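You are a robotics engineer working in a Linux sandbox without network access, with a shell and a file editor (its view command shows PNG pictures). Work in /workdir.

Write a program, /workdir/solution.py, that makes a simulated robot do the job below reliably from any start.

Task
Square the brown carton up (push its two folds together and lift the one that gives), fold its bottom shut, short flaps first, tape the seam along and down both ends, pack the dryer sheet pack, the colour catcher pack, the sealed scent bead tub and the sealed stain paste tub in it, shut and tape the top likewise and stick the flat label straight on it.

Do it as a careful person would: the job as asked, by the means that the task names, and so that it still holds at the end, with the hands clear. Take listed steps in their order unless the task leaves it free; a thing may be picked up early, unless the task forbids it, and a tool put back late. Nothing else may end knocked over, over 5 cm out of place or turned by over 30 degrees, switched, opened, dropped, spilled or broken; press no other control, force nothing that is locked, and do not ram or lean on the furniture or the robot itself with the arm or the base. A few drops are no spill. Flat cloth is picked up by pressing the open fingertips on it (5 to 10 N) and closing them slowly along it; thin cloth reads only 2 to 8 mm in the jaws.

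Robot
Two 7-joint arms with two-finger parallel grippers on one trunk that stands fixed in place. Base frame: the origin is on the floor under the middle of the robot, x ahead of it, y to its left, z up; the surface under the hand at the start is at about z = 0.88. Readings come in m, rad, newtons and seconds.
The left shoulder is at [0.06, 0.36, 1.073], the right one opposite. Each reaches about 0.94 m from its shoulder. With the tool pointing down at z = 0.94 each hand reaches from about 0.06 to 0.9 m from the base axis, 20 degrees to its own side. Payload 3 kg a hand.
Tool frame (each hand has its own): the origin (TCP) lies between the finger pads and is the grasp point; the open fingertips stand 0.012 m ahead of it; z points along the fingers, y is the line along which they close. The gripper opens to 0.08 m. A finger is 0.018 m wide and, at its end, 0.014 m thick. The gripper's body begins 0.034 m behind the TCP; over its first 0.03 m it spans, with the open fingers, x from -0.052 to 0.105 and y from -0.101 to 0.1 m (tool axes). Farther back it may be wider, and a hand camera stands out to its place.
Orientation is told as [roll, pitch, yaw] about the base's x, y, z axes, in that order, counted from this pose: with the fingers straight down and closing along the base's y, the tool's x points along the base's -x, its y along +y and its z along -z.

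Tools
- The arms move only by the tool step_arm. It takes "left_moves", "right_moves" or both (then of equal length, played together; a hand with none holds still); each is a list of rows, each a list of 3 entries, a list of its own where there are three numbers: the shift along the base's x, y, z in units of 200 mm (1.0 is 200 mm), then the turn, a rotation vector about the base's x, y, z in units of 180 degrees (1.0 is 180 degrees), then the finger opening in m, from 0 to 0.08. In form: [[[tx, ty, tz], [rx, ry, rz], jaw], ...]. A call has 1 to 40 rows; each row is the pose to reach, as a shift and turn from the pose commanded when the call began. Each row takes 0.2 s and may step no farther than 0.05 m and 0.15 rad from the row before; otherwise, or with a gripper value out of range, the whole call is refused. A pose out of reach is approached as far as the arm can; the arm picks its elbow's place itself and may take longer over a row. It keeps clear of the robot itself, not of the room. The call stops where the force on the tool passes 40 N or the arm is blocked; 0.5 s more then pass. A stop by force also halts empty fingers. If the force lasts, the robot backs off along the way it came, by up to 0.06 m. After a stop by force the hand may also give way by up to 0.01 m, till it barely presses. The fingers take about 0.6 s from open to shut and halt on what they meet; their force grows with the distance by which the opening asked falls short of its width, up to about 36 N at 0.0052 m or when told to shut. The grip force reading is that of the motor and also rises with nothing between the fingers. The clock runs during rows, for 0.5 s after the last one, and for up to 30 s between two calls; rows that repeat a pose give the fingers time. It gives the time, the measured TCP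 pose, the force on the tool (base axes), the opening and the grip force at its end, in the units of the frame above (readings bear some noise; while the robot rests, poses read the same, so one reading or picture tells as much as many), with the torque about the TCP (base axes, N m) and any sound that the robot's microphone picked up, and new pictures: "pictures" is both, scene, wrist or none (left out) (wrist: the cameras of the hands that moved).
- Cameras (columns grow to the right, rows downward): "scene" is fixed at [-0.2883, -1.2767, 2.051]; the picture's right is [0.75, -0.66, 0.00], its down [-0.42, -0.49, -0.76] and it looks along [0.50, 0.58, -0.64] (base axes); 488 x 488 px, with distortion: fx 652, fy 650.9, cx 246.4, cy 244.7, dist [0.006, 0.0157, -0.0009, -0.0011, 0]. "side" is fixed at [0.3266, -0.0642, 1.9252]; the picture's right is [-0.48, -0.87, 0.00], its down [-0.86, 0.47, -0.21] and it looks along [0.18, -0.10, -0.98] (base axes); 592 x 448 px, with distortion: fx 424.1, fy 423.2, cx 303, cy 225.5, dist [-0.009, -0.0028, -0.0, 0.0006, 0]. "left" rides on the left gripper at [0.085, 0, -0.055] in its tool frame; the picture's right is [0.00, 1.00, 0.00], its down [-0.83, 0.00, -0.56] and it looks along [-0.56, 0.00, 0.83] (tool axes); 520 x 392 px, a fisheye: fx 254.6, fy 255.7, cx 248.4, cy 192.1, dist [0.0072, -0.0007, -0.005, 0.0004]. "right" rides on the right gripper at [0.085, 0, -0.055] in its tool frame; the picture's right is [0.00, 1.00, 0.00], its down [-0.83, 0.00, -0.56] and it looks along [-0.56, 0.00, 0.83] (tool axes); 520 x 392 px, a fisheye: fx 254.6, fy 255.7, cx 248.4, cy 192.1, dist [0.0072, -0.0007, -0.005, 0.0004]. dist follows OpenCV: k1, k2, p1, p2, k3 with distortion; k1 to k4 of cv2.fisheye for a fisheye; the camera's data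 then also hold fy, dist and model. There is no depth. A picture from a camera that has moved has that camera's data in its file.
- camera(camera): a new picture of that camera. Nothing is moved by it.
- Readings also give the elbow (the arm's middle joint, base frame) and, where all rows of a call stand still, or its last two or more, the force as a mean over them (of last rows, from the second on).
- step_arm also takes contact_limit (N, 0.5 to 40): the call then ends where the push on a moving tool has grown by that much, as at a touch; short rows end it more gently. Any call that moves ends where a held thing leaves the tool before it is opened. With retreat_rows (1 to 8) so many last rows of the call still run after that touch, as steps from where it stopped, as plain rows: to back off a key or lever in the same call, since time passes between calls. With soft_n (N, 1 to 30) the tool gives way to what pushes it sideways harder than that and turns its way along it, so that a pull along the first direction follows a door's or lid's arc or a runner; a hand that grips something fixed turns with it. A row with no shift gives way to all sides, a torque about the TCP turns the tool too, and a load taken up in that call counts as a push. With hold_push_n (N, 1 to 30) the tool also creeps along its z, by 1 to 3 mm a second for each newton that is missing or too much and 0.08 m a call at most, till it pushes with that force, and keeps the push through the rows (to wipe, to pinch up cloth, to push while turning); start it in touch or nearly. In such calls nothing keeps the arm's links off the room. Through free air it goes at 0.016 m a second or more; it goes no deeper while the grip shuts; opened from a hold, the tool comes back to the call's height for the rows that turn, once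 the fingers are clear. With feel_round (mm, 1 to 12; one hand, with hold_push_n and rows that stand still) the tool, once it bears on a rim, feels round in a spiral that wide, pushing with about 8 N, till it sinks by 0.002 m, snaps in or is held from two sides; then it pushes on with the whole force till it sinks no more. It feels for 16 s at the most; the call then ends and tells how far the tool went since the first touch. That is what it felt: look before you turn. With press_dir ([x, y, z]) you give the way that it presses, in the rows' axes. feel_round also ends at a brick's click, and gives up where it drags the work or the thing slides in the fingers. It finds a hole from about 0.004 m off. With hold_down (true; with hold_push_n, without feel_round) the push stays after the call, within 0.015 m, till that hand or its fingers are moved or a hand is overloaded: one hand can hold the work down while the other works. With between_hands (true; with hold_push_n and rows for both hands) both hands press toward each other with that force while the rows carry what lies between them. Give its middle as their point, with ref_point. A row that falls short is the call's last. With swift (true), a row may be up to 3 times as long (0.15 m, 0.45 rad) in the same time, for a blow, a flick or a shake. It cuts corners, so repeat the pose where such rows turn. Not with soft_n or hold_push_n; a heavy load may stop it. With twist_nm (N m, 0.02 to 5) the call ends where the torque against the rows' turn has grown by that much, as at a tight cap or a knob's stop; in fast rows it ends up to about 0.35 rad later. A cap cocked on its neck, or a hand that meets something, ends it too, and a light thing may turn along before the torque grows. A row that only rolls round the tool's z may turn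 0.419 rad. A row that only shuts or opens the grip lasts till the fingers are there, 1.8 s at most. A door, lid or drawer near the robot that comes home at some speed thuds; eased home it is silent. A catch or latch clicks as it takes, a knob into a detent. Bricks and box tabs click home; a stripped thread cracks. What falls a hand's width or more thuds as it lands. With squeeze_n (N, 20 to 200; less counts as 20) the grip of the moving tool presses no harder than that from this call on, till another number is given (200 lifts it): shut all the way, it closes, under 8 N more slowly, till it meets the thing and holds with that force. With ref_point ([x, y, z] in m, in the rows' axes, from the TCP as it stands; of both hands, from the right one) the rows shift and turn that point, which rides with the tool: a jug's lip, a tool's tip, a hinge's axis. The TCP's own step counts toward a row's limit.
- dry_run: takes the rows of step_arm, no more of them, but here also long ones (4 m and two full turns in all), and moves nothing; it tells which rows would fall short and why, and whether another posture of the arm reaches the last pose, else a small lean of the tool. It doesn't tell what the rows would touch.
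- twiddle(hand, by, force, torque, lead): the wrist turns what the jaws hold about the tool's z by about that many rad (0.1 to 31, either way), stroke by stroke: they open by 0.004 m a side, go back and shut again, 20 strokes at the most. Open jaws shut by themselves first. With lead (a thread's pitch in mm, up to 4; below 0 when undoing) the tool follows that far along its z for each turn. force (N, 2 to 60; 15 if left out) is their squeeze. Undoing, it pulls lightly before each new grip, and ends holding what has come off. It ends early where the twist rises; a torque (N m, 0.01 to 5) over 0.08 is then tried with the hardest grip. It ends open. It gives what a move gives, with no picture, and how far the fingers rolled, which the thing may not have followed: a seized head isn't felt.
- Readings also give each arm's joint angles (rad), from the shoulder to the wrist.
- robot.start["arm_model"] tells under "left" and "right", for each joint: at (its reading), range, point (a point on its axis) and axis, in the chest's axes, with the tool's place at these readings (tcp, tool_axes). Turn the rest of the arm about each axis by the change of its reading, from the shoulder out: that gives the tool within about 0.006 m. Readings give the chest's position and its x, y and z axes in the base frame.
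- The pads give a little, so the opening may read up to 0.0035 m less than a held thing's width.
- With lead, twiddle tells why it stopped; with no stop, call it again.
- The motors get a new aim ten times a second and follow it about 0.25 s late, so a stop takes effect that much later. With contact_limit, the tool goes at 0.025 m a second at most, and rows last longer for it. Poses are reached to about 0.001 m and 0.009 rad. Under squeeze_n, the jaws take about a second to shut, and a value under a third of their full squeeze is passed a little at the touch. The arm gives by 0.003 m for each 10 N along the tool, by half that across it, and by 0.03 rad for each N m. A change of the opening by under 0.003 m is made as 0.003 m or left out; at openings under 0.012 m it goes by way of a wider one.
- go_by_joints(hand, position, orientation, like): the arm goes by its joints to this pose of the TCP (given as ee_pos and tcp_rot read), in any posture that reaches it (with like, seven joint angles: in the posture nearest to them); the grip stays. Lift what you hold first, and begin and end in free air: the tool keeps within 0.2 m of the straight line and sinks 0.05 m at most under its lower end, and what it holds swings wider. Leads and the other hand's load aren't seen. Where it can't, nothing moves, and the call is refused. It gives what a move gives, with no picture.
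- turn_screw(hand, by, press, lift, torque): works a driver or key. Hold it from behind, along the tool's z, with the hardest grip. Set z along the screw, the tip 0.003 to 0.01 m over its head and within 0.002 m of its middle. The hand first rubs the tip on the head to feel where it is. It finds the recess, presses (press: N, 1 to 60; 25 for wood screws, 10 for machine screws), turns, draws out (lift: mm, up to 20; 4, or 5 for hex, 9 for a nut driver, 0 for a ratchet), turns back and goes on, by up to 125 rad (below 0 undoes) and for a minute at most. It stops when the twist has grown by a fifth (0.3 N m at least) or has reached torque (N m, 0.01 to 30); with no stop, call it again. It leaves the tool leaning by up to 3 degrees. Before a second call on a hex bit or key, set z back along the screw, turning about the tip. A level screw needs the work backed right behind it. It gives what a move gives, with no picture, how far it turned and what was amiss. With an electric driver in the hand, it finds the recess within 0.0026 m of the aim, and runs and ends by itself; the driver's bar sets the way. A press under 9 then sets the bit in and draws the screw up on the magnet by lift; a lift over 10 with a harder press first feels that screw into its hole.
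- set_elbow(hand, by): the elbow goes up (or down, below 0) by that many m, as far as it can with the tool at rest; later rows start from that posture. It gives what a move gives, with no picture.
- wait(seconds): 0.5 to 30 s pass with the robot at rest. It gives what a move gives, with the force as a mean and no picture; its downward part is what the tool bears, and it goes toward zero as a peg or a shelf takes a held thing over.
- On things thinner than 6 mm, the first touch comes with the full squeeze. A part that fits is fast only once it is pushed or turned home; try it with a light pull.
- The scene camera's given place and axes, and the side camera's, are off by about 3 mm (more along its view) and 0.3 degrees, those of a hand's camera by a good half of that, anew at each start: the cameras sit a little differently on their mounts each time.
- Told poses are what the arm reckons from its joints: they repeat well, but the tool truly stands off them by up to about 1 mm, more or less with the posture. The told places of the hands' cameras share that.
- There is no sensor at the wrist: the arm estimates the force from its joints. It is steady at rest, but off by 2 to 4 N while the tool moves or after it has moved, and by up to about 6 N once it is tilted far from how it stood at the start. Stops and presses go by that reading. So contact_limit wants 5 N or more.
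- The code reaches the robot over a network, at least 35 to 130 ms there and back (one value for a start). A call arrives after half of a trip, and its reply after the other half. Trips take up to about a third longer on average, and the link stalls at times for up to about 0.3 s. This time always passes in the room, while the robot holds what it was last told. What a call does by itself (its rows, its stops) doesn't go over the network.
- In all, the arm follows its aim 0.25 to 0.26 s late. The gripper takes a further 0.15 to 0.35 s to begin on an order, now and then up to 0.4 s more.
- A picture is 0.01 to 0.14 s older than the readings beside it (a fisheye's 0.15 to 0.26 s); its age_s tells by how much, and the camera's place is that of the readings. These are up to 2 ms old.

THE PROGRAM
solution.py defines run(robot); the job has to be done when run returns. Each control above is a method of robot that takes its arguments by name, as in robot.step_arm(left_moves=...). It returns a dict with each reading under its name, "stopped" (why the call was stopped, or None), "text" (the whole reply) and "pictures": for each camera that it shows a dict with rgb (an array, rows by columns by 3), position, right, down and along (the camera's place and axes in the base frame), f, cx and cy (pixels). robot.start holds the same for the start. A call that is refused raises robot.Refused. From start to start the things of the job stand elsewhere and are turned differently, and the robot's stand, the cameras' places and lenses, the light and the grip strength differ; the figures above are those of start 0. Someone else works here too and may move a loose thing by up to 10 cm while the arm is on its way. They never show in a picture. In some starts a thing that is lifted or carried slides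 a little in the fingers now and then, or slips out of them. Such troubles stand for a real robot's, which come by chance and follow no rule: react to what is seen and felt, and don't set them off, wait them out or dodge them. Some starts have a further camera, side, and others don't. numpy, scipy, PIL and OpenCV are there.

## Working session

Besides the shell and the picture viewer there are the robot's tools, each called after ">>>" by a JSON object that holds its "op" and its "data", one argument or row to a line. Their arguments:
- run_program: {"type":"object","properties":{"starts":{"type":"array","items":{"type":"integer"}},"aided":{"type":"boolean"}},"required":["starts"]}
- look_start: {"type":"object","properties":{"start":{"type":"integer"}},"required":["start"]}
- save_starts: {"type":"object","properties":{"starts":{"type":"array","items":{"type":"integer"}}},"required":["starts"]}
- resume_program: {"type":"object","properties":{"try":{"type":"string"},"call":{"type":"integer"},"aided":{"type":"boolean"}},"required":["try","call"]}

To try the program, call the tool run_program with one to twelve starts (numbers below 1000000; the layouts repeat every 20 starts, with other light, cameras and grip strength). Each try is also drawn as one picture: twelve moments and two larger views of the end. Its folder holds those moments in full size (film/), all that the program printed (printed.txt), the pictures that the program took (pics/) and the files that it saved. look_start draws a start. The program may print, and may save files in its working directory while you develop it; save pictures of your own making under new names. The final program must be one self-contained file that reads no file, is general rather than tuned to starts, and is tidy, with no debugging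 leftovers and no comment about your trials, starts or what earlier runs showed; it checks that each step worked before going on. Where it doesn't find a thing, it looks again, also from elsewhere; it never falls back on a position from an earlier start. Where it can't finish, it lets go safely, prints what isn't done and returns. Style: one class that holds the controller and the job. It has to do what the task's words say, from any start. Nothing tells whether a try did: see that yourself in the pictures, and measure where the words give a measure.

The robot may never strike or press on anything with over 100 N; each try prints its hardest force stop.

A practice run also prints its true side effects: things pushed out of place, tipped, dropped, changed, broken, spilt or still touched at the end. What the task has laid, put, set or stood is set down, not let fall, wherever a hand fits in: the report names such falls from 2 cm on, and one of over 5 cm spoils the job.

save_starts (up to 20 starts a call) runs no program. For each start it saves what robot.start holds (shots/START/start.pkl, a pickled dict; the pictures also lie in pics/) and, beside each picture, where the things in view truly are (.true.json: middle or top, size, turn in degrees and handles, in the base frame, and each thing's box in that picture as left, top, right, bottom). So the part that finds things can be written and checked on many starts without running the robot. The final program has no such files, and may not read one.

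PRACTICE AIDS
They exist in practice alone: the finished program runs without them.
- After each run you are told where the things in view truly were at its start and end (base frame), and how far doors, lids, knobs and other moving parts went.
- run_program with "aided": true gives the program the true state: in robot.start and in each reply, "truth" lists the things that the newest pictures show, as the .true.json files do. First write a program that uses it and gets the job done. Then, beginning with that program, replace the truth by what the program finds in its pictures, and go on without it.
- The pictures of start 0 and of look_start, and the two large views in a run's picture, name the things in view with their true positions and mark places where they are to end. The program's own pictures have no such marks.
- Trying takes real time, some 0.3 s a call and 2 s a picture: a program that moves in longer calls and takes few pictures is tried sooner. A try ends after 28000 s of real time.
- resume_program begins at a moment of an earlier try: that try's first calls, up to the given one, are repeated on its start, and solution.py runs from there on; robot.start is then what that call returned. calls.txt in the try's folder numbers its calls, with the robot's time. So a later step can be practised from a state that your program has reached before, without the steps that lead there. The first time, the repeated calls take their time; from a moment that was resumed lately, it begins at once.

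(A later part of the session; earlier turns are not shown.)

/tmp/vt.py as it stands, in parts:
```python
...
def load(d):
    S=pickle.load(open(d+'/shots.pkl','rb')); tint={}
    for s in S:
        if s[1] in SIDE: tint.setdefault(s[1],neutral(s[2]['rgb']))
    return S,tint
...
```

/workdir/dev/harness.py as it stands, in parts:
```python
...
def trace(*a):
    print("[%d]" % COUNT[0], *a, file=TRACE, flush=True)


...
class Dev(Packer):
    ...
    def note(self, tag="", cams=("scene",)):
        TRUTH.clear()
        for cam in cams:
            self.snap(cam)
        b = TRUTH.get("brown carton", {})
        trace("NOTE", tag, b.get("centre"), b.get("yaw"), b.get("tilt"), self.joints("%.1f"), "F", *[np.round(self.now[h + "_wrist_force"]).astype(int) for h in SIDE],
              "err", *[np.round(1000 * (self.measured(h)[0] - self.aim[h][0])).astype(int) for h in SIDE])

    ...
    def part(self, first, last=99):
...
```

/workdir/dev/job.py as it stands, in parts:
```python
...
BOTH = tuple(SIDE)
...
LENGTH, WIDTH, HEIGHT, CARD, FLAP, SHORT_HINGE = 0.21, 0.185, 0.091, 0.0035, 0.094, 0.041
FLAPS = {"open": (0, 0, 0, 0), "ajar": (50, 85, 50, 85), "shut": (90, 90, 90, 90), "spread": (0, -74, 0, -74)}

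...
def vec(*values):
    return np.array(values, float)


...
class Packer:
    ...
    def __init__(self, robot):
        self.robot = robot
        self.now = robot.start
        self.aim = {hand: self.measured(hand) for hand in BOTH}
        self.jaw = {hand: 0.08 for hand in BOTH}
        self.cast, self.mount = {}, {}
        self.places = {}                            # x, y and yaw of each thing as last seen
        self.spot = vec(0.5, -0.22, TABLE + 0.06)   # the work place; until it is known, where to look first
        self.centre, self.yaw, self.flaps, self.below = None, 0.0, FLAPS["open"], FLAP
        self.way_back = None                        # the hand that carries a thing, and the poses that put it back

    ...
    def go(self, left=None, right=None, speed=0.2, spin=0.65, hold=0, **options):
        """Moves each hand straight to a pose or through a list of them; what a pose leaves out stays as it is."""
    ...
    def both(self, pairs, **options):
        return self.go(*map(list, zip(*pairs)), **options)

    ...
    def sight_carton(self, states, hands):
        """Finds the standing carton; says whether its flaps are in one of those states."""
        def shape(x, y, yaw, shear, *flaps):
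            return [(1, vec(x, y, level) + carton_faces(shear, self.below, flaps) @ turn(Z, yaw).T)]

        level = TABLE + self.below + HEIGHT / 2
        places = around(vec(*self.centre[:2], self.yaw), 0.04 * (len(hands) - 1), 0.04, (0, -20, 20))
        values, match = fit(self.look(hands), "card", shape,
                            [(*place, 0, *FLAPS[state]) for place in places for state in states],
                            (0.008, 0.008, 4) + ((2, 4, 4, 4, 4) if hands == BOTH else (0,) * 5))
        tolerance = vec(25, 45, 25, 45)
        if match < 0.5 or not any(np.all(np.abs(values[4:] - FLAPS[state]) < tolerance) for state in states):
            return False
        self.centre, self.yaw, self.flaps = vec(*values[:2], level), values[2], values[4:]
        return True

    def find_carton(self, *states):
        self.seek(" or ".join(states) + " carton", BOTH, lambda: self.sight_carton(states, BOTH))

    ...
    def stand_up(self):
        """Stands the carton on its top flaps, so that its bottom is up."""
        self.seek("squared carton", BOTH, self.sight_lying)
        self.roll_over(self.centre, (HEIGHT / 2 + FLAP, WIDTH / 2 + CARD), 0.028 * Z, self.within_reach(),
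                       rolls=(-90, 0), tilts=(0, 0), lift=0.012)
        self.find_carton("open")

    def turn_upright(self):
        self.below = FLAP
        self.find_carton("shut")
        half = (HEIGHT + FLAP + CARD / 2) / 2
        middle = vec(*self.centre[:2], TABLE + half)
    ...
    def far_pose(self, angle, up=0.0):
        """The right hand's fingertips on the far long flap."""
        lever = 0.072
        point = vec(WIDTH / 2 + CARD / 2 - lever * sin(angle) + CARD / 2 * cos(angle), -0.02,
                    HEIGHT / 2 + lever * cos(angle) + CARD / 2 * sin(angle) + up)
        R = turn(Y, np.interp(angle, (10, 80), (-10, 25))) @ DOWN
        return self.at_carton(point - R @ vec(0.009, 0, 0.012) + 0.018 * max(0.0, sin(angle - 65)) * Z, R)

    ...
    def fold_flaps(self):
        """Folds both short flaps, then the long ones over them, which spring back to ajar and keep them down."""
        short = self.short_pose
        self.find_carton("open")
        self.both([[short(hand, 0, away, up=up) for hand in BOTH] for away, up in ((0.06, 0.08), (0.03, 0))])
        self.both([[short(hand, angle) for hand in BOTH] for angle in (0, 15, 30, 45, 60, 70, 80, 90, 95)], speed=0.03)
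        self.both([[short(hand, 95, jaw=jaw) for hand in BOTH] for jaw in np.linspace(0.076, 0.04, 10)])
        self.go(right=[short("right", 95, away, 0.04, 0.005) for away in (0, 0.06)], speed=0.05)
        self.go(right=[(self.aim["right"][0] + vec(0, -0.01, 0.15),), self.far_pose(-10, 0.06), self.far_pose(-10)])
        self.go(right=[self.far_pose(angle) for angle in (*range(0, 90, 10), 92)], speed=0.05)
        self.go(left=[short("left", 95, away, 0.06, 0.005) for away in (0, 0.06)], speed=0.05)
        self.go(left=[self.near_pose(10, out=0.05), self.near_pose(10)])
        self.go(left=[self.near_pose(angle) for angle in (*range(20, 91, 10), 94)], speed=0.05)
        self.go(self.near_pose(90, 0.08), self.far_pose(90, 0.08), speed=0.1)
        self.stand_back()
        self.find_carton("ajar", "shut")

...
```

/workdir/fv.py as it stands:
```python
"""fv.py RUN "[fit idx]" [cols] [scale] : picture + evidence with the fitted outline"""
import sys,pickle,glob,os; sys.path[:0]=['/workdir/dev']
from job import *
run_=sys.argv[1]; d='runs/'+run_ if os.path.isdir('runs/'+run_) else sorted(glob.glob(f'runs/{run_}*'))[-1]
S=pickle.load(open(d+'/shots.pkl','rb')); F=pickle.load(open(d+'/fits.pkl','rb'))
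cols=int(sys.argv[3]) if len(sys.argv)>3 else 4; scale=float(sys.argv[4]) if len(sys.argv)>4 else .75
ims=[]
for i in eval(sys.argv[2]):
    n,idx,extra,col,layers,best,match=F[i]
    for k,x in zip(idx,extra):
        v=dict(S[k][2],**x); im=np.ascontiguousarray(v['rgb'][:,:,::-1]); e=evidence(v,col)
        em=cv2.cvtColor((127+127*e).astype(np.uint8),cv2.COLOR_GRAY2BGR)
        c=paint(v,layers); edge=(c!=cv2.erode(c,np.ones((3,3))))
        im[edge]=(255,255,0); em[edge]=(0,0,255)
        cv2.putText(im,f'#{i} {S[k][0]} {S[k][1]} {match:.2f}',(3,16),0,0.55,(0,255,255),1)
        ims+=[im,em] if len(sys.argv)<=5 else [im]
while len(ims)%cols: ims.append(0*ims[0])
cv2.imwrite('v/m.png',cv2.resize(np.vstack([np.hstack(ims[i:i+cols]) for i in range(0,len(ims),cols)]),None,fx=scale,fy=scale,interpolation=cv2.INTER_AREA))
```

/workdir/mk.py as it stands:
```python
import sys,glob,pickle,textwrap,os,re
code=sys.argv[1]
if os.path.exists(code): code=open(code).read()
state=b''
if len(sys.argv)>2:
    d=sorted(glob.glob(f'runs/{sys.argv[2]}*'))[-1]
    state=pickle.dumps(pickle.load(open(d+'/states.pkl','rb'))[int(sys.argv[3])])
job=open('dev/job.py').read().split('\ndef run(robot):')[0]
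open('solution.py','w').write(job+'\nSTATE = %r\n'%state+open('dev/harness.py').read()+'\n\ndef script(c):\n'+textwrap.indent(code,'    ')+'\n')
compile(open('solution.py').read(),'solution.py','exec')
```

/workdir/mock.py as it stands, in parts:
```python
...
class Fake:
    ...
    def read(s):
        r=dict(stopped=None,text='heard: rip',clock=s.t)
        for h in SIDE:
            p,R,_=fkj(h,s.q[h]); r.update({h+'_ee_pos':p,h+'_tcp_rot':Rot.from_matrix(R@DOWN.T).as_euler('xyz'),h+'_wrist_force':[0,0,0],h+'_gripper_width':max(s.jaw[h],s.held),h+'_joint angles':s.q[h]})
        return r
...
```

>>> {"op": "resume_program", "data": {
  "try": "065_start6",
  "call": 53,
  "aided": true
}}

```text
start 6: the program ran to its end; ended at 160 s after 29 calls; force stops 0; side effects: welcome left bottom is still touched; welcome back bottom is still touched; welcome front bottom is still touched; picture: runs/066_start6/film.png
truly, at the start (base frame, m): brown carton middle [0.521, -0.093, 0.882], turned -81.0 degrees; dryer sheet pack middle [0.52, 0.225, 0.917], turned -90.0 degrees; brown carton inside top [0.482, -0.099, 0.976], turned -81.0 degrees; colour catcher pack middle [0.52, 0.115, 0.915], turned -90.0 degrees; sealed scent bead tub middle [0.44, 0.225, 0.916], turned -90.0 degrees; sealed stain paste tub middle [0.44, 0.115, 0.912], turned -90.0 degrees; flat label middle [0.64, 0.17, 0.967], turned -90.0 degrees; label feeder middle [0.666, 0.17, 0.929], turned -90.0 degrees; brown carton back top flap middle [0.642, -0.261, 0.892], turned to 0.0 degrees (shut 90.0, open 0.0); brown carton back wall middle [0.55, -0.275, 0.892], turned to 178.0 degrees (shut 90.0, open 0.0); brown carton right top flap middle [0.64, -0.274, 0.885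], turned to -0.0 degrees (shut 90.0, open 0.0); carton leaflet middle [0.806, -0.166, 1.013], turned -90.0 degrees; brown carton right wall middle [0.552, -0.288, 0.885], turned to 2.0 degrees (shut 90.0, open 0.0); supplies work board middle [0.565, 0.17, 0.886], turned -90.0 degrees; brown carton back bottom flap middle [0.459, -0.29, 0.892], turned to 0.0 degrees (shut 90.0, open 0.0); brown carton right bottom flap middle [0.465, -0.302, 0.885], turned to -0.0 degrees (shut 90.0, open 0.0)
truly, at the end (base frame, m): brown carton middle [0.397, -0.173, 1.019], turned -90.0 degrees; dryer sheet pack middle [0.52, 0.225, 0.917], turned -90.0 degrees; brown carton inside top [0.491, -0.174, 1.059], turned -90.0 degrees; colour catcher pack middle [0.52, 0.115, 0.915], turned -90.0 degrees; sealed scent bead tub middle [0.44, 0.225, 0.916], turned -90.0 degrees; sealed stain paste tub middle [0.44, 0.115, 0.912], turned -90.0 degrees; flat label middle [0.64, 0.17, 0.967], turned -90.0 degrees; brown carton back bottom flap middle [0.552, -0.173, 1.097], turned to 45.9 degrees (shut 90.0, open 0.0); brown carton left bottom flap middle [0.492, -0.113, 1.061], turned to 89.2 degrees (shut 90.0, open 0.0); brown carton front bottom flap middle [0.421, -0.174, 1.105], turned to 31.6 degrees (shut 90.0, open 0.0); brown carton left wall middle [0.492, -0.066, 1.019], turned to 90.5 degrees (shut 90.0, open 0.0); brown carton right bottom flap middle [0.49, -0.233, 1.063], turned to 86.7 degrees (shut 90.0, open 0.0); brown carton back wall middle [0.585, -0.173, 1.019], turned to 89.5 degrees (shut 90.0, open 0.0); brown carton right wall middle [0.49, -0.28, 1.019], turned to 90.5 degrees (shut 90.0, open 0.0); brown carton left top flap middle [0.492, -0.066, 0.93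], turned to 0.0 degrees (shut 90.0, open 0.0); brown carton front top flap middle [0.397, -0.173, 0.926], turned to 0.1 degrees (shut 90.0, open 0.0)
truly, parts that move: brown carton back top flap turns from 90 (shut) to 0 (open) degrees: 0 at the start, -0.2 to 2.3 on the way, 2.3 at the end; brown carton back wall turns from 90 (shut) to 0 (open) degrees: 178 at the start, 46.7 to 178 on the way, 89.5 at the end; brown carton right top flap turns from 90 (shut) to 0 (open) degrees: -0 at the start, -0 to -0 on the way, -0 at the end; brown carton right wall turns from 90 (shut) to 0 (open) degrees: 2 at the start, 2 to 133.3 on the way, 90.5 at the end; brown carton back bottom flap turns from 90 (shut) to 0 (open) degrees: 0 at the start, -0.9 to 45.9 on the way, 45.9 at the end; brown carton right bottom flap turns from 90 (shut) to 0 (open) degrees: -0 at the start, -0 to 86.7 on the way, 86.7 at the end; brown carton left wall turns from 90 (shut) to 0 (open) degrees: 2 at the start, 2 to 133.3 on the way, 90.5 at the end; brown carton left bottom flap turns from 90 (shut) to 0 (open) degrees: 0 at the start, 0 to 89.2 on the way, 89.2 at the end
```

```bash
cd /workdir && grep -E "NOTE|stop" runs/066_start6/trace.txt | cut -c1-250
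```

```text
[2] NOTE (0, 15, 30, 45) [0.402, -0.173, 1.019] -87.0 90 btf=1.0 bw=92.7 lBf=34.8 lw=87.4 rBf=32.7 F [2 6 8] [ 0 -6  6] err [1 3 2] [ 2 -4  2]
[4] NOTE (60, 70) [0.402, -0.173, 1.019] -87.0 90 bw=92.6 lBf=60.0 lw=87.4 rBf=57.8 rw=87.4 F [ 1  4 10] [ 2 -2  9] err [0 1 3] [ 1 -2  4]
[6] NOTE (80,) [0.402, -0.173, 1.019] -87.0 90 bBf=-0.8 bw=92.5 fBf=-0.9 lBf=70.4 lw=87.5 rBf=69.0 rw=87.5 F [2 2 9] [ 0 -2 10] err [0 1 3] [ 1 -2  4]
[8] NOTE (90, 95) [0.402, -0.173, 1.019] -87.0 90 bBf=-0.9 bw=92.1 fBf=-1.0 lBf=85.2 lw=87.9 rBf=84.8 rw=87.9 F [ 0  2 10] [ 1  1 10] err [0 0 3] [1 0 4]
[10] NOTE pinch [0.403, -0.173, 1.019] -87.0 90 bBf=-0.9 bw=91.6 fBf=31.9 ftf=-0.6 lBf=88.6 lw=88.4 rBf=86.0 F [2 2 9] [-2  2 12] err [0 0 3] [1 0 4]
[14] NOTE far-10 [0.404, -0.173, 1.019] -87.0 90 bBf=-0.9 bw=91.8 fBf=30.3 ftf=-1.3 lBf=88.5 lw=88.2 rBf=82.6 rw=88.2 F [ 2  2 10] [0 0 1] err [1 0 3] [0 0 1]
[17] NOTE far10 [0.401, -0.173, 1.019] -88.0 90 bBf=9.2 bw=91.2 fBf=28.5 lBf=88.8 lw=88.7 rBf=82.9 rw=88.7 F [-5  3 13] [10 -2 -1] err [-2  0  4] [ 2 -2  0]
[20] NOTE far20 [0.398, -0.174, 1.019] -89.0 90 bBf=15.2 bw=90.8 fBf=29.4 ftf=0.7 lBf=88.9 lw=89.2 rBf=83.9 rw=89.2 F [-7  2 14] [11 -2  5] err [-3 -1  3] [ 3 -1  2]
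[23] NOTE far30 [0.397, -0.174, 1.019] -90.0 90 bBf=24.4 bw=90.3 fBf=29.8 ftf=0.7 lBf=88.9 lw=89.7 rBf=84.8 rw=89.7 F [-8  1 14] [11  0  6] err [-3 -1  3] [ 3 -1  4]
[26] NOTE far40 [0.397, -0.174, 1.019] -90.0 90 bBf=35.8 bw=89.9 fBf=31.4 lBf=89.1 lw=90.1 rBf=86.0 rw=90.1 F [-3 -1 10] [5 1 5] err [-1 -1  3] [ 1 -1  3]
[29] NOTE far50 [0.397, -0.173, 1.019] -90.0 90 bBf=45.9 bw=89.5 fBf=31.6 lBf=89.2 lw=90.5 rBf=86.7 rw=90.5 F [-1 -2 10] [ 4 -1  6] err [-1 -1  3] [1 0 3]
```

```bash
cd /workdir && python3 - <<'EOF'
import pickle,numpy as np
S=pickle.load(open('runs/065_start6/shots.pkl','rb'))
for s in S:
    print(s[0],s[1],{k[13:]:(t.get('now'),t['centre']) for k,t in s[3].items() if 'wall' in k})
EOF
grep -h -E "lying|open" runs/06[12]*/printed.txt runs/02[6-9]*/printed.txt| cut -c1-120
```

```text
2 survey:436 left {'left wall': (2.0, [0.519, -0.08, 0.889])}
3 survey:436 right {'left wall': (2.0, [0.519, -0.08, 0.889])}
5 survey:439 left {'left wall': (2.0, [0.519, -0.08, 0.889])}
7 drag_flat:447 left {'back wall': (178.0, [0.55, -0.275, 0.892]), 'right wall': (2.0, [0.552, -0.288, 0.885]), 'left wall': (2.0, [0.519, -0.08, 0.889])}
8 drag_flat:447 right {'back wall': (178.0, [0.55, -0.275, 0.892]), 'right wall': (2.0, [0.552, -0.288, 0.885]), 'left wall': (2.0, [0.519, -0.08, 0.889])}
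14 drag_flat:447 left {'back wall': (178.0, [0.479, -0.262, 0.892]), 'right wall': (2.0, [0.479, -0.275, 0.885]), 'left wall': (2.0, [0.478, -0.065, 0.889])}
15 drag_flat:447 right {'back wall': (178.0, [0.479, -0.262, 0.892]), 'right wall': (2.0, [0.479, -0.275, 0.885]), 'left wall': (2.0, [0.478, -0.065, 0.889])}
33 sight_lying:1072 left {'right wall': (89.8, [0.48, -0.298, 0.976]), 'back wall': (90.2, [0.48, -0.192, 1.07]), 'left wall': (89.8, [0.479, -0.085, 0.976])}
34 sight_lying:1072 right {'right wall': (89.8, [0.48, -0.298, 0.976]), 'back wall': (90.2, [0.48, -0.192, 1.07]), 'left wall': (89.8, [0.479, -0.085, 0.976])}
35 sight_lying:1072 left {'right wall': (89.8, [0.48, -0.298, 0.976]), 'back wall': (90.2, [0.48, -0.192, 1.07]), 'left wall': (89.8, [0.479, -0.085, 0.976])}
36 sight_lying:1072 right {'right wall': (89.8, [0.48, -0.298, 0.976]), 'back wall': (90.2, [0.48, -0.192, 1.07]), 'left wall': (89.8, [0.479, -0.085, 0.976])}
49 sight_carton:1063 left {'left wall': (86.6, [0.489, -0.063, 1.019]), 'right wall': (86.6, [0.501, -0.276, 1.019])}
50 sight_carton:1063 right {'left wall': (86.6, [0.489, -0.063, 1.019]), 'right wall': (86.6, [0.501, -0.276, 1.019])}
51 sight_carton:1063 left {'left wall': (86.6, [0.489, -0.063, 1.019]), 'right wall': (86.6, [0.501, -0.276, 1.019])}
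52 sight_carton:1063 right {'left wall': (86.6, [0.489, -0.063, 1.019]), 'right wall': (86.6, [0.501, -0.276, 1.019])}
59 let_go:1080 scene {'left wall': (90.8, [0.495, -0.071, 1.019]), 'back wall': (89.2, [0.583, -0.182, 1.019]), 'right wall': (90.8, [0.482, -0.284, 1.019])}
[45] lying [0.597, -0.23, 0.882] -90.0 0 a=89.9  F [ 1. -1.  0.] [-1.  0.  1.] err [0 0 0] [ 0  0 -1] gun [277.  70. -66
[45] lying [0.597, -0.222, 0.882] -90.0 0 a=90.6  F [2. 1. 1.] [-0. -0.  0.] err [0 1 0] [0 1 0] gun [278.  69. -67.] 0.
[60] open [0.488, -0.165, 1.019] -90.0 90 a=89.5  F [ 1. -1.  1.] [-0.  0.  1.] err [-1  0  0] [ 0  0 -1] gun [278.  68.
[181] open [0.487, -0.164, 0.927] 89.0 90 a=89.8 bt=1 F [ 1. -0. -0.] [-0.  0. -0.] err [0 0 0] [0 0 0] gun [280.  69. -
[269] open [0.487, -0.163, 0.927] 89.0 90 a=89.8 bt=1 rt=2 F [ 2. -1. -1.] [-0.  0.  2.] err [-1  0  0] [0 0 0] gun [279
```

```bash
cd /workdir && cat > /tmp/s.py <<'EOF'
short = c.short_pose
for angles in ((0, 15, 30, 45), (60, 70), (80, 90, 98)):
    c.both([[short(hand, angle) for hand in BOTH] for angle in angles], speed=0.03)
    c.note(angles)
    if angles[0] == 0:
        c.yaw += 1.3 * -3.0
for jaws in (np.linspace(0.076, 0.04, 10), (0.036, 0.032), (0.028,), (0.024,)):
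    c.both([[short(hand, 98, jaw=jaw) for hand in BOTH] for jaw in jaws])
    c.note("pinch %.3f" % jaws[-1])
c.go(right=[short("right", 98, away, 0.024, 0.007) for away in (0, 0.06)], speed=0.05)
c.go(right=[(c.aim["right"][0] + vec(0, -0.01, 0.15),), c.far_pose(-10, 0.06), c.far_pose(-10)])
c.note("far-10", ("scene", "right"))
for a in (10, 20, 30, 40, 50):
    c.go(right=c.far_pose(a), speed=0.05)
    c.note("far%d" % a, ("scene",))
EOF
python3 mk.py /tmp/s.py 065 53
```

```text
(no output)
```

>>> {"op": "resume_program", "data": {
  "try": "065_start6",
  "call": 53,
  "aided": true
}}

```text
start 6: the program ran to its end; ended at 163 s after 28 calls; force stops 0; side effects: welcome left bottom is still touched; welcome back bottom is still touched; welcome front bottom is still touched; picture: runs/067_start6/film.png
truly, at the start (base frame, m): brown carton middle [0.521, -0.093, 0.882], turned -81.0 degrees; dryer sheet pack middle [0.52, 0.225, 0.917], turned -90.0 degrees; brown carton inside top [0.482, -0.099, 0.976], turned -81.0 degrees; colour catcher pack middle [0.52, 0.115, 0.915], turned -90.0 degrees; sealed scent bead tub middle [0.44, 0.225, 0.916], turned -90.0 degrees; sealed stain paste tub middle [0.44, 0.115, 0.912], turned -90.0 degrees; flat label middle [0.64, 0.17, 0.967], turned -90.0 degrees; label feeder middle [0.666, 0.17, 0.929], turned -90.0 degrees; brown carton back top flap middle [0.642, -0.261, 0.892], turned to 0.0 degrees (shut 90.0, open 0.0); brown carton back wall middle [0.55, -0.275, 0.892], turned to 178.0 degrees (shut 90.0, open 0.0); brown carton right top flap middle [0.64, -0.274, 0.885], turned to -0.0 degrees (shut 90.0, open 0.0); carton leaflet middle [0.806, -0.166, 1.013], turned -90.0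 degrees; brown carton right wall middle [0.552, -0.288, 0.885], turned to 2.0 degrees (shut 90.0, open 0.0); supplies work board middle [0.565, 0.17, 0.886], turned -90.0 degrees; brown carton back bottom flap middle [0.459, -0.29, 0.892], turned to 0.0 degrees (shut 90.0, open 0.0); brown carton right bottom flap middle [0.465, -0.302, 0.885], turned to -0.0 degrees (shut 90.0, open 0.0)
truly, at the end (base frame, m): brown carton middle [0.406, -0.17, 1.019], turned -91.0 degrees; brown carton inside top [0.5, -0.171, 1.058], turned -91.0 degrees; colour catcher pack middle [0.52, 0.115, 0.915], turned -90.0 degrees; sealed scent bead tub middle [0.44, 0.225, 0.916], turned -90.0 degrees; sealed stain paste tub middle [0.44, 0.115, 0.912], turned -90.0 degrees; flat label middle [0.64, 0.17, 0.967], turned -90.0 degrees; brown carton back bottom flap middle [0.558, -0.173, 1.094], turned to 51.2 degrees (shut 90.0, open 0.0); brown carton left bottom flap middle [0.501, -0.112, 1.061], turned to 89.7 degrees (shut 90.0, open 0.0); brown carton front bottom flap middle [0.443, -0.17, 1.093], turned to 52.2 degrees (shut 90.0, open 0.0); brown carton right bottom flap middle [0.5, -0.232, 1.062], turned to 87.7 degrees (shut 90.0, open 0.0); brown carton left wall middle [0.502, -0.065, 1.019], turned to 89.7 degrees (shut 90.0, open 0.0); brown carton back wall middle [0.595, -0.173, 1.019], turned to 90.3 degrees (shut 90.0, open 0.0); brown carton right wall middle [0.499, -0.278, 1.019], turned to 89.7 degrees (shut 90.0, open 0.0); brown carton left top flap middle [0.502, -0.065, 0.93], turned to 0.0 degrees (shut 90.0, open 0.0); brown carton front top flap middle [0.403, -0.17, 0.926], turned to -4.1 degrees (shut 90.0, open 0.0); brown carton back top flap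 middle [0.592, -0.173, 0.926], turned to 2.9 degrees (shut 90.0, open 0.0)
truly, parts that move: brown carton back top flap turns from 90 (shut) to 0 (open) degrees: 0 at the start, 0 to 5.1 on the way, 2.9 at the end; brown carton back wall turns from 90 (shut) to 0 (open) degrees: 178 at the start, 90 to 178 on the way, 90.3 at the end; brown carton right top flap turns from 90 (shut) to 0 (open) degrees: -0 at the start, -0 to -0 on the way, -0 at the end; brown carton right wall turns from 90 (shut) to 0 (open) degrees: 2 at the start, 2 to 90 on the way, 89.7 at the end; brown carton back bottom flap turns from 90 (shut) to 0 (open) degrees: 0 at the start, 0 to 51.2 on the way, 51.2 at the end; brown carton right bottom flap turns from 90 (shut) to 0 (open) degrees: -0 at the start, -0 to 91.6 on the way, 87.7 at the end; brown carton left bottom flap turns from 90 (shut) to 0 (open) degrees: -0 at the start, -0 to 90.8 on the way, 89.7 at the end; brown carton left wall turns from 90 (shut) to 0 (open) degrees: 86.6 at the start, 86.6 to 90 on the way, 89.7 at the end
```

```bash
cd /workdir && grep -E "NOTE|stop" runs/067_start6/trace.txt | cut -c1-250
```

```text
[2] NOTE (0, 15, 30, 45) [0.402, -0.172, 1.019] -87.0 90 bw=93.2 lBf=33.1 lw=86.8 rBf=32.6 rw=86.8 F [2 7 8] [ 0 -6  6] err [1 4 2] [ 1 -4  3]
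[4] NOTE (60, 70) [0.402, -0.171, 1.019] -90.0 90 btf=2.1 bw=90.3 lBf=60.8 lw=89.7 rBf=60.3 rw=89.7 F [ 0  2 10] [ 0 -3  8] err [0 1 2] [ 1 -3  4]
[6] NOTE (80, 90, 98) [0.402, -0.171, 1.019] -90.0 90 btf=1.8 bw=90.4 lBf=90.5 lw=89.6 rBf=89.9 rw=89.6 F [ 2 -1  8] [-1 -1  8] err [ 0 -1  2] [ 1 -1  3]
[8] NOTE pinch 0.040 [0.402, -0.17, 1.019] -90.0 90 btf=2.0 bw=90.0 fBf=33.4 ftf=-1.1 lBf=90.2 lw=90.0 rBf=90.2 rw=90.0 F [ 1 -1 11] [0 0 9] err [0 0 3] [ 0 -1  3]
[10] NOTE pinch 0.032 [0.406, -0.17, 1.019] -90.0 90 btf=3.8 bw=90.6 fBf=40.0 ftf=-3.7 lBf=89.7 lw=89.4 rBf=91.0 rw=89.4 F [ 0  0 12] [1 2 8] err [0 0 4] [ 1 -1  3]
[12] NOTE pinch 0.028 [0.407, -0.17, 1.019] -90.0 90 btf=4.3 bw=90.6 fBf=46.4 ftf=-4.3 lBf=90.8 lw=89.4 rBf=91.6 rw=89.4 F [ 2  0 12] [-1  1  8] err [0 0 4] [0 0 3]
[14] NOTE pinch 0.024 [0.408, -0.17, 1.019] -90.0 90 btf=5.0 bw=90.6 fBf=52.3 ftf=-5.0 lBf=90.3 lw=89.4 rBf=91.5 rw=89.4 F [ 2 -1 10] [-2  2  9] err [0 0 4] [0 0 3]
[18] NOTE far-10 [0.41, -0.17, 1.019] -89.0 90 bBf=1.5 btf=5.1 bw=91.3 fBf=51.0 ftf=-5.1 lBf=89.3 lw=88.7 rBf=86.6 rw=88.7 F [ 1  1 13] [0 0 3] err [0 0 4] [0 0 0]
[20] NOTE far10 [0.406, -0.17, 1.019] -91.0 90 bBf=13.1 btf=3.0 bw=90.6 fBf=52.3 ftf=-4.4 lBf=89.7 lw=89.4 rBf=87.2 rw=89.4 F [-4  2 14] [5 1 2] err [-1  0  4] [1 0 1]
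[22] NOTE far20 [0.406, -0.17, 1.019] -91.0 90 bBf=22.7 btf=2.8 bw=90.6 fBf=52.1 ftf=-4.2 lBf=89.7 lw=89.4 rBf=87.2 rw=89.4 F [-3  2 12] [4 0 3] err [-1  0  4] [0 0 2]
[24] NOTE far30 [0.406, -0.17, 1.019] -91.0 90 bBf=32.7 btf=2.9 bw=90.6 fBf=52.1 ftf=-4.3 lBf=89.7 lw=89.4 rBf=87.3 rw=89.4 F [-3  2 12] [6 1 4] err [-1  0  4] [0 0 2]
[26] NOTE far40 [0.406, -0.17, 1.019] -91.0 90 bBf=41.9 btf=3.0 bw=90.5 fBf=52.1 ftf=-4.3 lBf=89.7 lw=89.5 rBf=87.3 rw=89.5 F [-3  1 13] [5 0 4] err [-1  0  4] [1 0 2]
[28] NOTE far50 [0.406, -0.17, 1.019] -91.0 90 bBf=51.2 btf=2.9 bw=90.3 fBf=52.2 ftf=-4.1 lBf=89.7 lw=89.7 rBf=87.7 rw=89.7 F [-2  0 11] [4 0 6] err [-1  0  4] [0 1 2]
```

```bash
cd /workdir && cat > ed.py <<'EOF'
s=open('/workdir/dev/job.py').read()
def rep(a,b,n=1):
    global s
    assert s.count(a)==n,(a,s.count(a)); s=s.replace(a,b); open('/workdir/dev/job.py','w').write(s)
EOF
python3 - <<'EOF'
from ed import rep
rep('''FLAPS = {"open": (0, 0, 0, 0), "ajar": (50, 85, 50, 85), "shut": (90, 90, 90, 90), "spread": (0, -74, 0, -74)}''',
'''FLAPS = {"spread": (0, -74, 0, -74), "open": (0, 0, 0, 0), "half folded": (10, 55, 20, 55),
         "ajar": (50, 85, 50, 85), "shut": (90, 90, 90, 90)}''')
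rep('self.centre, self.yaw, self.flaps, self.below = None, 0.0, FLAPS["open"], FLAP','self.centre, self.yaw, self.shear, self.flaps, self.below = None, 0.0, 0.0, FLAPS["open"], FLAP')
rep('self.centre, self.yaw, self.flaps = vec(*values[:2], level), values[2], values[4:]','self.centre, (self.yaw, self.shear), self.flaps = vec(*values[:2], level), values[2:4], values[4:]')
rep('''        self.find_carton("open")
        self.both([[short(hand, 0, away, up=up) for hand in BOTH] for away, up in ((0.06, 0.08), (0.03, 0))])
        self.both([[short(hand, angle) for hand in BOTH] for angle in (0, 15, 30, 45, 60, 70, 80, 90, 95)], speed=0.03)
        self.both([[short(hand, 95, jaw=jaw) for hand in BOTH] for jaw in np.linspace(0.076, 0.04, 10)])
        self.go(right=[short("right", 95, away, 0.04, 0.005) for away in (0, 0.06)], speed=0.05)
''','''        self.find_carton("open", "half folded")
        self.both([[short(hand, 0, away, up=up) for hand in BOTH] for away, up in ((0.06, 0.08), (0.03, 0))])
        self.both([[short(hand, angle) for hand in BOTH] for angle in (0, 15, 30, 45)], speed=0.03)
        self.yaw += 1.2 * self.shear    # the fingers drag the walls square, so that the flaps fit between them
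        self.both([[short(hand, angle) for hand in BOTH] for angle in (60, 70, 80, 90, 97)], speed=0.03)
        self.both([[short(hand, 97, jaw=jaw) for hand in BOTH] for jaw in np.linspace(0.076, 0.028, 13)])
        self.go(right=[short("right", 97, away, 0.028, 0.006) for away in (0, 0.06)], speed=0.05)
''')
rep('short("left", 95, away, 0.06, 0.005)','short("left", 97, away, 0.06, 0.006)')
EOF
python3 mk.py "c.tries=1
c.part(3,10)
c.tries=3
c.part(11,11)
c.tries=1
c.part(12)" 065 50
```

```text
(no output)
```

>>> {"op": "resume_program", "data": {
  "try": "065_start6",
  "call": 50,
  "aided": true
}}

```text
start 6: the program ran to its end; ended at 400 s after 122 calls; force stops 0; side effects: none; picture: runs/068_start6/film.png
truly, at the start (base frame, m): brown carton middle [0.521, -0.093, 0.882], turned -81.0 degrees; dryer sheet pack middle [0.52, 0.225, 0.917], turned -90.0 degrees; brown carton inside top [0.482, -0.099, 0.976], turned -81.0 degrees; colour catcher pack middle [0.52, 0.115, 0.915], turned -90.0 degrees; sealed scent bead tub middle [0.44, 0.225, 0.916], turned -90.0 degrees; sealed stain paste tub middle [0.44, 0.115, 0.912], turned -90.0 degrees; flat label middle [0.64, 0.17, 0.967], turned -90.0 degrees; label feeder middle [0.666, 0.17, 0.929], turned -90.0 degrees; brown carton back top flap middle [0.642, -0.261, 0.892], turned to 0.0 degrees (shut 90.0, open 0.0); brown carton back wall middle [0.55, -0.275, 0.892], turned to 178.0 degrees (shut 90.0, open 0.0); brown carton right top flap middle [0.64, -0.274, 0.885], turned to -0.0 degrees (shut 90.0, open 0.0); carton leaflet middle [0.806, -0.166, 1.013], turned -90.0 degrees; brown carton right wall middle [0.552, -0.288, 0.885], turned to 2.0 degrees (shut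 90.0, open 0.0); supplies work board middle [0.565, 0.17, 0.886], turned -90.0 degrees; brown carton back bottom flap middle [0.459, -0.29, 0.892], turned to 0.0 degrees (shut 90.0, open 0.0); brown carton right bottom flap middle [0.465, -0.302, 0.885], turned to -0.0 degrees (shut 90.0, open 0.0)
truly, at the end (base frame, m): brown carton middle [0.599, -0.091, 1.019], turned 133.0 degrees; dryer sheet pack middle [0.52, 0.225, 0.917], turned -90.0 degrees; brown carton inside top [0.53, -0.154, 1.059], turned 133.0 degrees; colour catcher pack middle [0.52, 0.115, 0.915], turned -90.0 degrees; sealed scent bead tub middle [0.44, 0.225, 0.916], turned -90.0 degrees; sealed stain paste tub middle [0.44, 0.115, 0.912], turned -90.0 degrees; flat label middle [0.64, 0.17, 0.967], turned -90.0 degrees; brown carton right bottom flap middle [0.489, -0.11, 1.061], turned to 90.0 degrees (shut 90.0, open 0.0); brown carton right wall middle [0.457, -0.076, 1.019], turned to 89.9 degrees (shut 90.0, open 0.0); brown carton front bottom flap middle [0.564, -0.122, 1.064], turned to 90.2 degrees (shut 90.0, open 0.0); brown carton back bottom flap middle [0.494, -0.186, 1.064], turned to 90.2 degrees (shut 90.0, open 0.0); brown carton back wall middle [0.46, -0.218, 1.019], turned to 90.1 degrees (shut 90.0, open 0.0); brown carton left bottom flap middle [0.57, -0.199, 1.061], turned to 90.0 degrees (shut 90.0, open 0.0); brown carton left wall middle [0.602, -0.233, 1.019], turned to 89.9 degrees (shut 90.0, open 0.0); red tape gun middle [0.537, -0.481, 0.921], turned 1.0 degrees; brown carton right top flap middle [0.457, -0.076, 0.93], turned to -0.0 degrees (shut 90.0, open 0.0)
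truly, parts that move: brown carton back top flap turns from 90 (shut) to 0 (open) degrees: 0 at the start, -2 to 3.5 on the way, 0.1 at the end; brown carton back wall turns from 90 (shut) to 0 (open) degrees: 178 at the start, 46.7 to 178 on the way, 90.1 at the end; brown carton right top flap turns from 90 (shut) to 0 (open) degrees: -0 at the start, -0 to -0 on the way, -0 at the end; brown carton right wall turns from 90 (shut) to 0 (open) degrees: 2 at the start, 2 to 133.3 on the way, 89.9 at the end; brown carton back bottom flap turns from 90 (shut) to 0 (open) degrees: 0 at the start, 0 to 90.3 on the way, 90.2 at the end; brown carton right bottom flap turns from 90 (shut) to 0 (open) degrees: -0 at the start, -0 to 90 on the way, 90 at the end; brown carton left wall turns from 90 (shut) to 0 (open) degrees: 2 at the start, 2 to 133.3 on the way, 89.9 at the end; brown carton left bottom flap turns from 90 (shut) to 0 (open) degrees: 0 at the start, 0 to 90 on the way, 90 at the end
Trouble: the tape has gaps.
```

```bash
cd /workdir; cut -c1-200 runs/068_start6/trace.txt | grep -v -E "stand_back|relax"
```

```text
[0] STEP 3 fold its bottom shut
[2] FIT#0 fold_flaps:635 card [ 0.4955 -0.1691  3.25   -2.6875  1.375   2.375  -0.75   -0.75  ] match 0.68 0.5s
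[2]    ERR carton True [ 1.3 -4.1  0.5] 0.2 tilt 90 lw=87 rw=87
[3] fold_flaps:636 t=136 l F[3, 0, 1] w79.4 r F[-1, 4, 1] w79.7 
[4] fold_flaps:637 t=138 l F[0, 7, 8] w78.7 r F[0, -6, 5] w79.0 
[5] fold_flaps:639 t=140 l F[2, -1, 8] w78.7 r F[0, 0, 8] w79.0 
[6] fold_flaps:640 t=144 l F[3, -1, 12] w28.2 r F[-2, 0, 13] w27.9 
[7] fold_flaps:641 t=146 r F[0, 4, 0] w27.9 
[8] fold_flaps:642 t=151 r F[-1, 0, 1] w80.0 
[9] fold_flaps:643 t=156 r F[1, -1, 8] w80.0 
[10] fold_flaps:644 t=158 l F[1, 0, 0] w60.1 
[11] fold_flaps:645 t=160 l F[2, 1, 1] w35.0 
[12] fold_flaps:646 t=164 l F[2, 0, 13] w35.0 
[13] fold_flaps:647 t=166 l F[2, 0, 0] w35.0 r F[0, 0, 0] w80.0 
[16] FIT#1 fold_flaps:649 card [ 0.508  -0.1771  1.525   0.     49.25   82.75   44.75   83.    ] match 0.68 0.6s
[16]    ERR carton True [-0.3 -0.8  0.5] 0.5 tilt 90 bBf=49 fBf=45 lBf=88 lw=90 rBf=87 rw=90
[16] STEP 4 turn one end of the bottom to the gun
[18] FIT#2 present_end:713/slide:584 card [ 0.509  -0.1751  1.525   0.25   49.625  85.     44.375  85.    ] match 0.68 0.5s
[18]    ERR carton True [0.7 1.2 0.5] 0.5 tilt 90 bBf=49 fBf=45 lBf=88 lw=90 rBf=87 rw=90
[19] present_end:713/slide:588 t=177 r F[1, -2, 2] w80.0 
[20] present_end:713/slide:589 t=180 r F[0, 0, 11] w79.4 
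[21] present_end:713/slide:590 t=181 r F[0, 0, 12] w79.0 
[22] present_end:713/slide:591 t=186 r F[4, -3, 13] w79.7 
[23] present_end:713/slide:593 t=188 r F[0, -1, 0] w80.0 
[24] present_end:713/slide:594 t=195 r F[-1, 2, 2] w80.0 
[29] FIT#3 present_end:713/slide:598 card [ 0.5297 -0.1594 40.25    1.5    52.     84.75   51.625  82.125 ] match 0.67 0.3s
[29]    ERR carton True [ 0.6 -0.2  0.5] -0.8 tilt 90 bBf=51 bw=90 fBf=51 lBf=88 lw=90 rBf=88 rw=90
[29] STEP 5 tape that end of the bottom
[31] FIT#4 tape_end:717 card [ 0.5297 -0.1594 41.25    1.75   52.5    85.     50.625  82.375 ] match 0.67 0.6s
[31]    ERR carton True [ 0.6 -0.2  0.5] 0.2 tilt 90 bBf=51 bw=90 fBf=51 lBf=88 lw=90 rBf=88 rw=90
[32] tape_end:718/take_gun:704 t=204 r F[1, 1, 3] w80.0 
[33] FIT#5 tape_end:718/take_gun:705 red [ 0.4916 -0.4997  1.25  ] match 0.81 0.5s
[33]    ERR tape gun [-0.2 -0.5] 0.2 tilt 0 z 0.921
[34] tape_end:718/take_gun:706 t=206 r F[1, 0, 3] w80.0 
[35] take_gun:707/pick:408 t=207 r F[1, 1, 2] w44.0 
[36] FIT#6 take_gun:707/pick:410 red [ 0.4933 -0.4989  1.25  ] match 0.79 0.4s
[36]    ERR tape gun [1.4 0.4] 0.2 tilt 0 z 0.921
[37] take_gun:707/pick:408 t=209 r F[0, 0, 2] w44.0 
[38] FIT#7 take_gun:707/pick:410 red [ 0.4953 -0.4989  1.5625] match 0.78 0.4s
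[38]    ERR tape gun [3.5 0.4] 0.6 tilt 0 z 0.921
[39] take_gun:707/pick:414 t=212 r F[0, 0, 2] w44.0 
[40] take_gun:707/pick:417 t=213 r F[1, -1, 2] w22.0 
[41] tape_end:718/take_gun:708 t=215 r F[0, 0, -4] w22.0 
[42] tape_end:718/take_gun:709 t=217 r F[-1, 0, -4] w22.0 
[43] tape_end:719 t=219 l F[2, 1, 1] w80.0 
[44] tape_end:720 t=221 l F[1, -2, 7] w80.0 
[45] tape_end:721 t=223 l F[2, 1, 22] w80.0 
[46] FIT#8 tape_end:722 card [ 0.5312 -0.1574 40.5     0.     90.     90.     90.     90.    ] match 0.76 0.2s
[46]    ERR carton True [ 0.1 -0.2  0.5] -0.5 tilt 90 bBf=90 bw=90 fBf=90 lBf=90 lw=90 rBf=90 rw=90
[47] tape_end:727 t=228 r F[-1, 2, -5] w22.0 
[48] tape_end:729 t=230 r F[-2, 2, -5] w22.0 
[49] tape_end:730 t=233 r F[1, -2, -6] w22.3 heard: rip
[50] tape_end:738 t=240 r F[0, 1, 2] w22.0 heard: rip, rip
[51] tape_end:739 t=242 l F[2, 0, 0] w80.0 
[52] tape_end:740 t=244 r F[1, 1, 3] w22.0 heard: rip, rip
[53] tape_end:741 t=248 r F[-1, 4, -4] w22.0 heard: snap
[54] tape_end:742/put_back:425 t=254 r F[-2, 0, -3] w22.0 
[55] tape_end:742/put_back:426 t=255 r F[0, 0, -1] w22.0 
[56] tape_end:742/put_back:427 t=257 r F[0, 0, 1] w44.0 
[57] tape_end:742/put_back:429 t=258 r F[0, 0, -1] w44.0 
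[60] FIT#9 tape_end:744 card [ 0.5317 -0.1594 40.5     1.625  90.     90.     86.75   90.    ] match 0.70 0.4s
[60]    ERR carton True [ 1.6 -1.2  0.5] -0.5 tilt 90 bBf=90 bw=90 fBf=90 lBf=90 lw=90 rBf=90 rw=90
[62] STEP 6 turn the other end of the bottom to the gun
[64] FIT#10 present_end:713/slide:584 card [ 0.5322 -0.1594 40.      2.     89.     90.     87.125  90.    ] match 0.70 0.4s
[64]    ERR carton True [ 2.1 -1.2  0.5] -1.0 tilt 90 bBf=90 bw=90 fBf=90 lBf=90 lw=90 rBf=90 rw=90
[65] present_end:713/slide:588 t=271 r F[-1, -1, 2] w80.0 
[66] present_end:713/slide:589 t=273 r F[0, 0, 2] w80.0 
[67] present_end:713/slide:590 t=275 r F[-1, -1, 13] w80.0 
[68] present_end:713/slide:591 t=284 r F[4, 0, 10] w79.7 
[69] present_end:713/slide:591 t=292 r F[4, -3, 11] w80.0 
[70] present_end:713/slide:591 t=295 r F[4, -2, 10] w80.0 
[71] present_end:713/slide:593 t=297 r F[1, 0, 1] w80.0 
[72] present_end:713/slide:594 t=302 r F[-2, 3, 0] w80.0 
[77] FIT#11 present_end:713/slide:598 card [  0.5347  -0.1611  49.       2.     105.5     90.      81.      90.    ] match 0.72 0.6s
[77]    ERR carton True [ 0.5 -2.   0.5] 0.0 tilt 90 bBf=90 bw=90 fBf=90 lBf=90 lw=90 rBf=90 rw=90
[78] present_end:713/slide:588 t=314 r F[0, -2, 1] w80.0 
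[79] present_end:713/slide:589 t=317 r F[-1, -1, 2] w80.0 
[80] present_end:713/slide:590 t=318 r F[-2, -2, 12] w80.0 
[81] present_end:713/slide:591 t=321 r F[3, -3, 10] w80.0 
[82] present_end:713/slide:593 t=323 r F[1, -1, 2] w80.0 
[83] present_end:713/slide:594 t=330 r F[-1, 3, 0] w80.0 
[88] FIT#12 present_end:713/slide:598 card [  0.5297  -0.1556  42.       2.5    102.      86.      84.5     90.    ] match 0.71 0.6s
[88]    ERR carton True [-0.4 -0.3  0.5] -1.0 tilt 90 bBf=90 bw=90 fBf=90 lBf=90 lw=90 rBf=90 rw=90
[88] STEP 7 tape the rest of the bottom
[90] FIT#13 tape_end:717 card [  0.5297  -0.1556  42.       2.6875 101.5     86.      85.125   90.    ] match 0.70 0.5s
[90]    ERR carton True [-0.4 -0.3  0.5] -1.0 tilt 90 bBf=90 bw=90 fBf=90 lBf=90 lw=90 rBf=90 rw=90
[91] tape_end:718/take_gun:704 t=339 r F[0, 1, 2] w80.0 
[92] FIT#14 tape_end:718/take_gun:705 red [ 0.4924 -0.4993  1.4062] match 0.81 0.3s
[92]    ERR tape gun [-0.4 -1. ] 0.4 tilt 0 z 0.921
[93] tape_end:718/take_gun:706 t=341 r F[0, 0, 2] w80.0 
[94] take_gun:707/pick:408 t=342 r F[2, 1, 3] w44.0 
[95] FIT#15 take_gun:707/pick:410 red [ 0.4935 -0.4981  0.9375] match 0.79 0.5s
[95]    ERR tape gun [0.6 0.2] -0.1 tilt 0 z 0.921
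[96] take_gun:707/pick:408 t=344 r F[0, -1, 2] w44.0 
[97] FIT#16 take_gun:707/pick:410 red [ 0.496  -0.4981  0.9375] match 0.78 0.3s
[97]    ERR tape gun [3.1 0.2] -0.1 tilt 0 z 0.921
[98] take_gun:707/pick:414 t=347 r F[-1, 0, 2] w44.0 
[99] take_gun:707/pick:417 t=348 r F[-1, 0, 2] w22.0 
[100] tape_end:718/take_gun:708 t=350 r F[0, 0, -4] w22.0 
[101] tape_end:718/take_gun:709 t=352 r F[1, 0, -4] w22.0 
[102] tape_end:719 t=354 l F[2, 1, -1] w80.0 
[103] tape_end:720 t=356 l F[3, 0, 1] w80.0 
[104] tape_end:721 t=358 l F[2, 1, 21] w80.0 
[105] FIT#17 tape_end:722 card [ 0.5295 -0.1544 42.5     0.     90.     90.     90.     90.    ] match 0.75 0.1s
[105]    ERR carton True [-0.6 -0.1  0.5] -0.5 tilt 90 bBf=90 bw=90 fBf=90 lBf=90 lw=90 rBf=90 rw=90
[106] tape_end:727 t=363 r F[-1, 2, -6] w22.0 
[107] tape_end:729 t=365 r F[0, 3, -4] w22.0 
[108] tape_end:730 t=368 r F[1, 0, -5] w22.0 heard: rip
[109] tape_end:738 t=375 r F[1, 2, -5] w22.0 heard: snap, rip
[110] tape_end:739 t=377 l F[3, 1, 0] w80.0 
[111] tape_end:740 t=379 r F[-1, 1, -6] w22.0 
[112] tape_end:741 t=383 r F[-1, 4, -5] w22.0 heard: snap
[113] tape_end:742/put_back:425 t=389 r F[0, -1, -2] w22.0 
[114] tape_end:742/put_back:426 t=391 r F[0, 0, 0] w22.0 
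[115] tape_end:742/put_back:427 t=393 r F[0, 0, 2] w44.0 
[116] tape_end:742/put_back:429 t=395 r F[0, 0, 0] w44.0 
[119] FIT#18 tape_end:744 card [ 0.5295 -0.1544 42.      2.3125 87.5    90.     84.5    90.    ] match 0.70 0.5s
[119]    ERR carton True [-0.6  0.9  0.5] -1.0 tilt 90 bBf=90 bw=90 fBf=90 lBf=90 lw=90 rBf=90 rw=90
[121] LET GO NoneType: None
```

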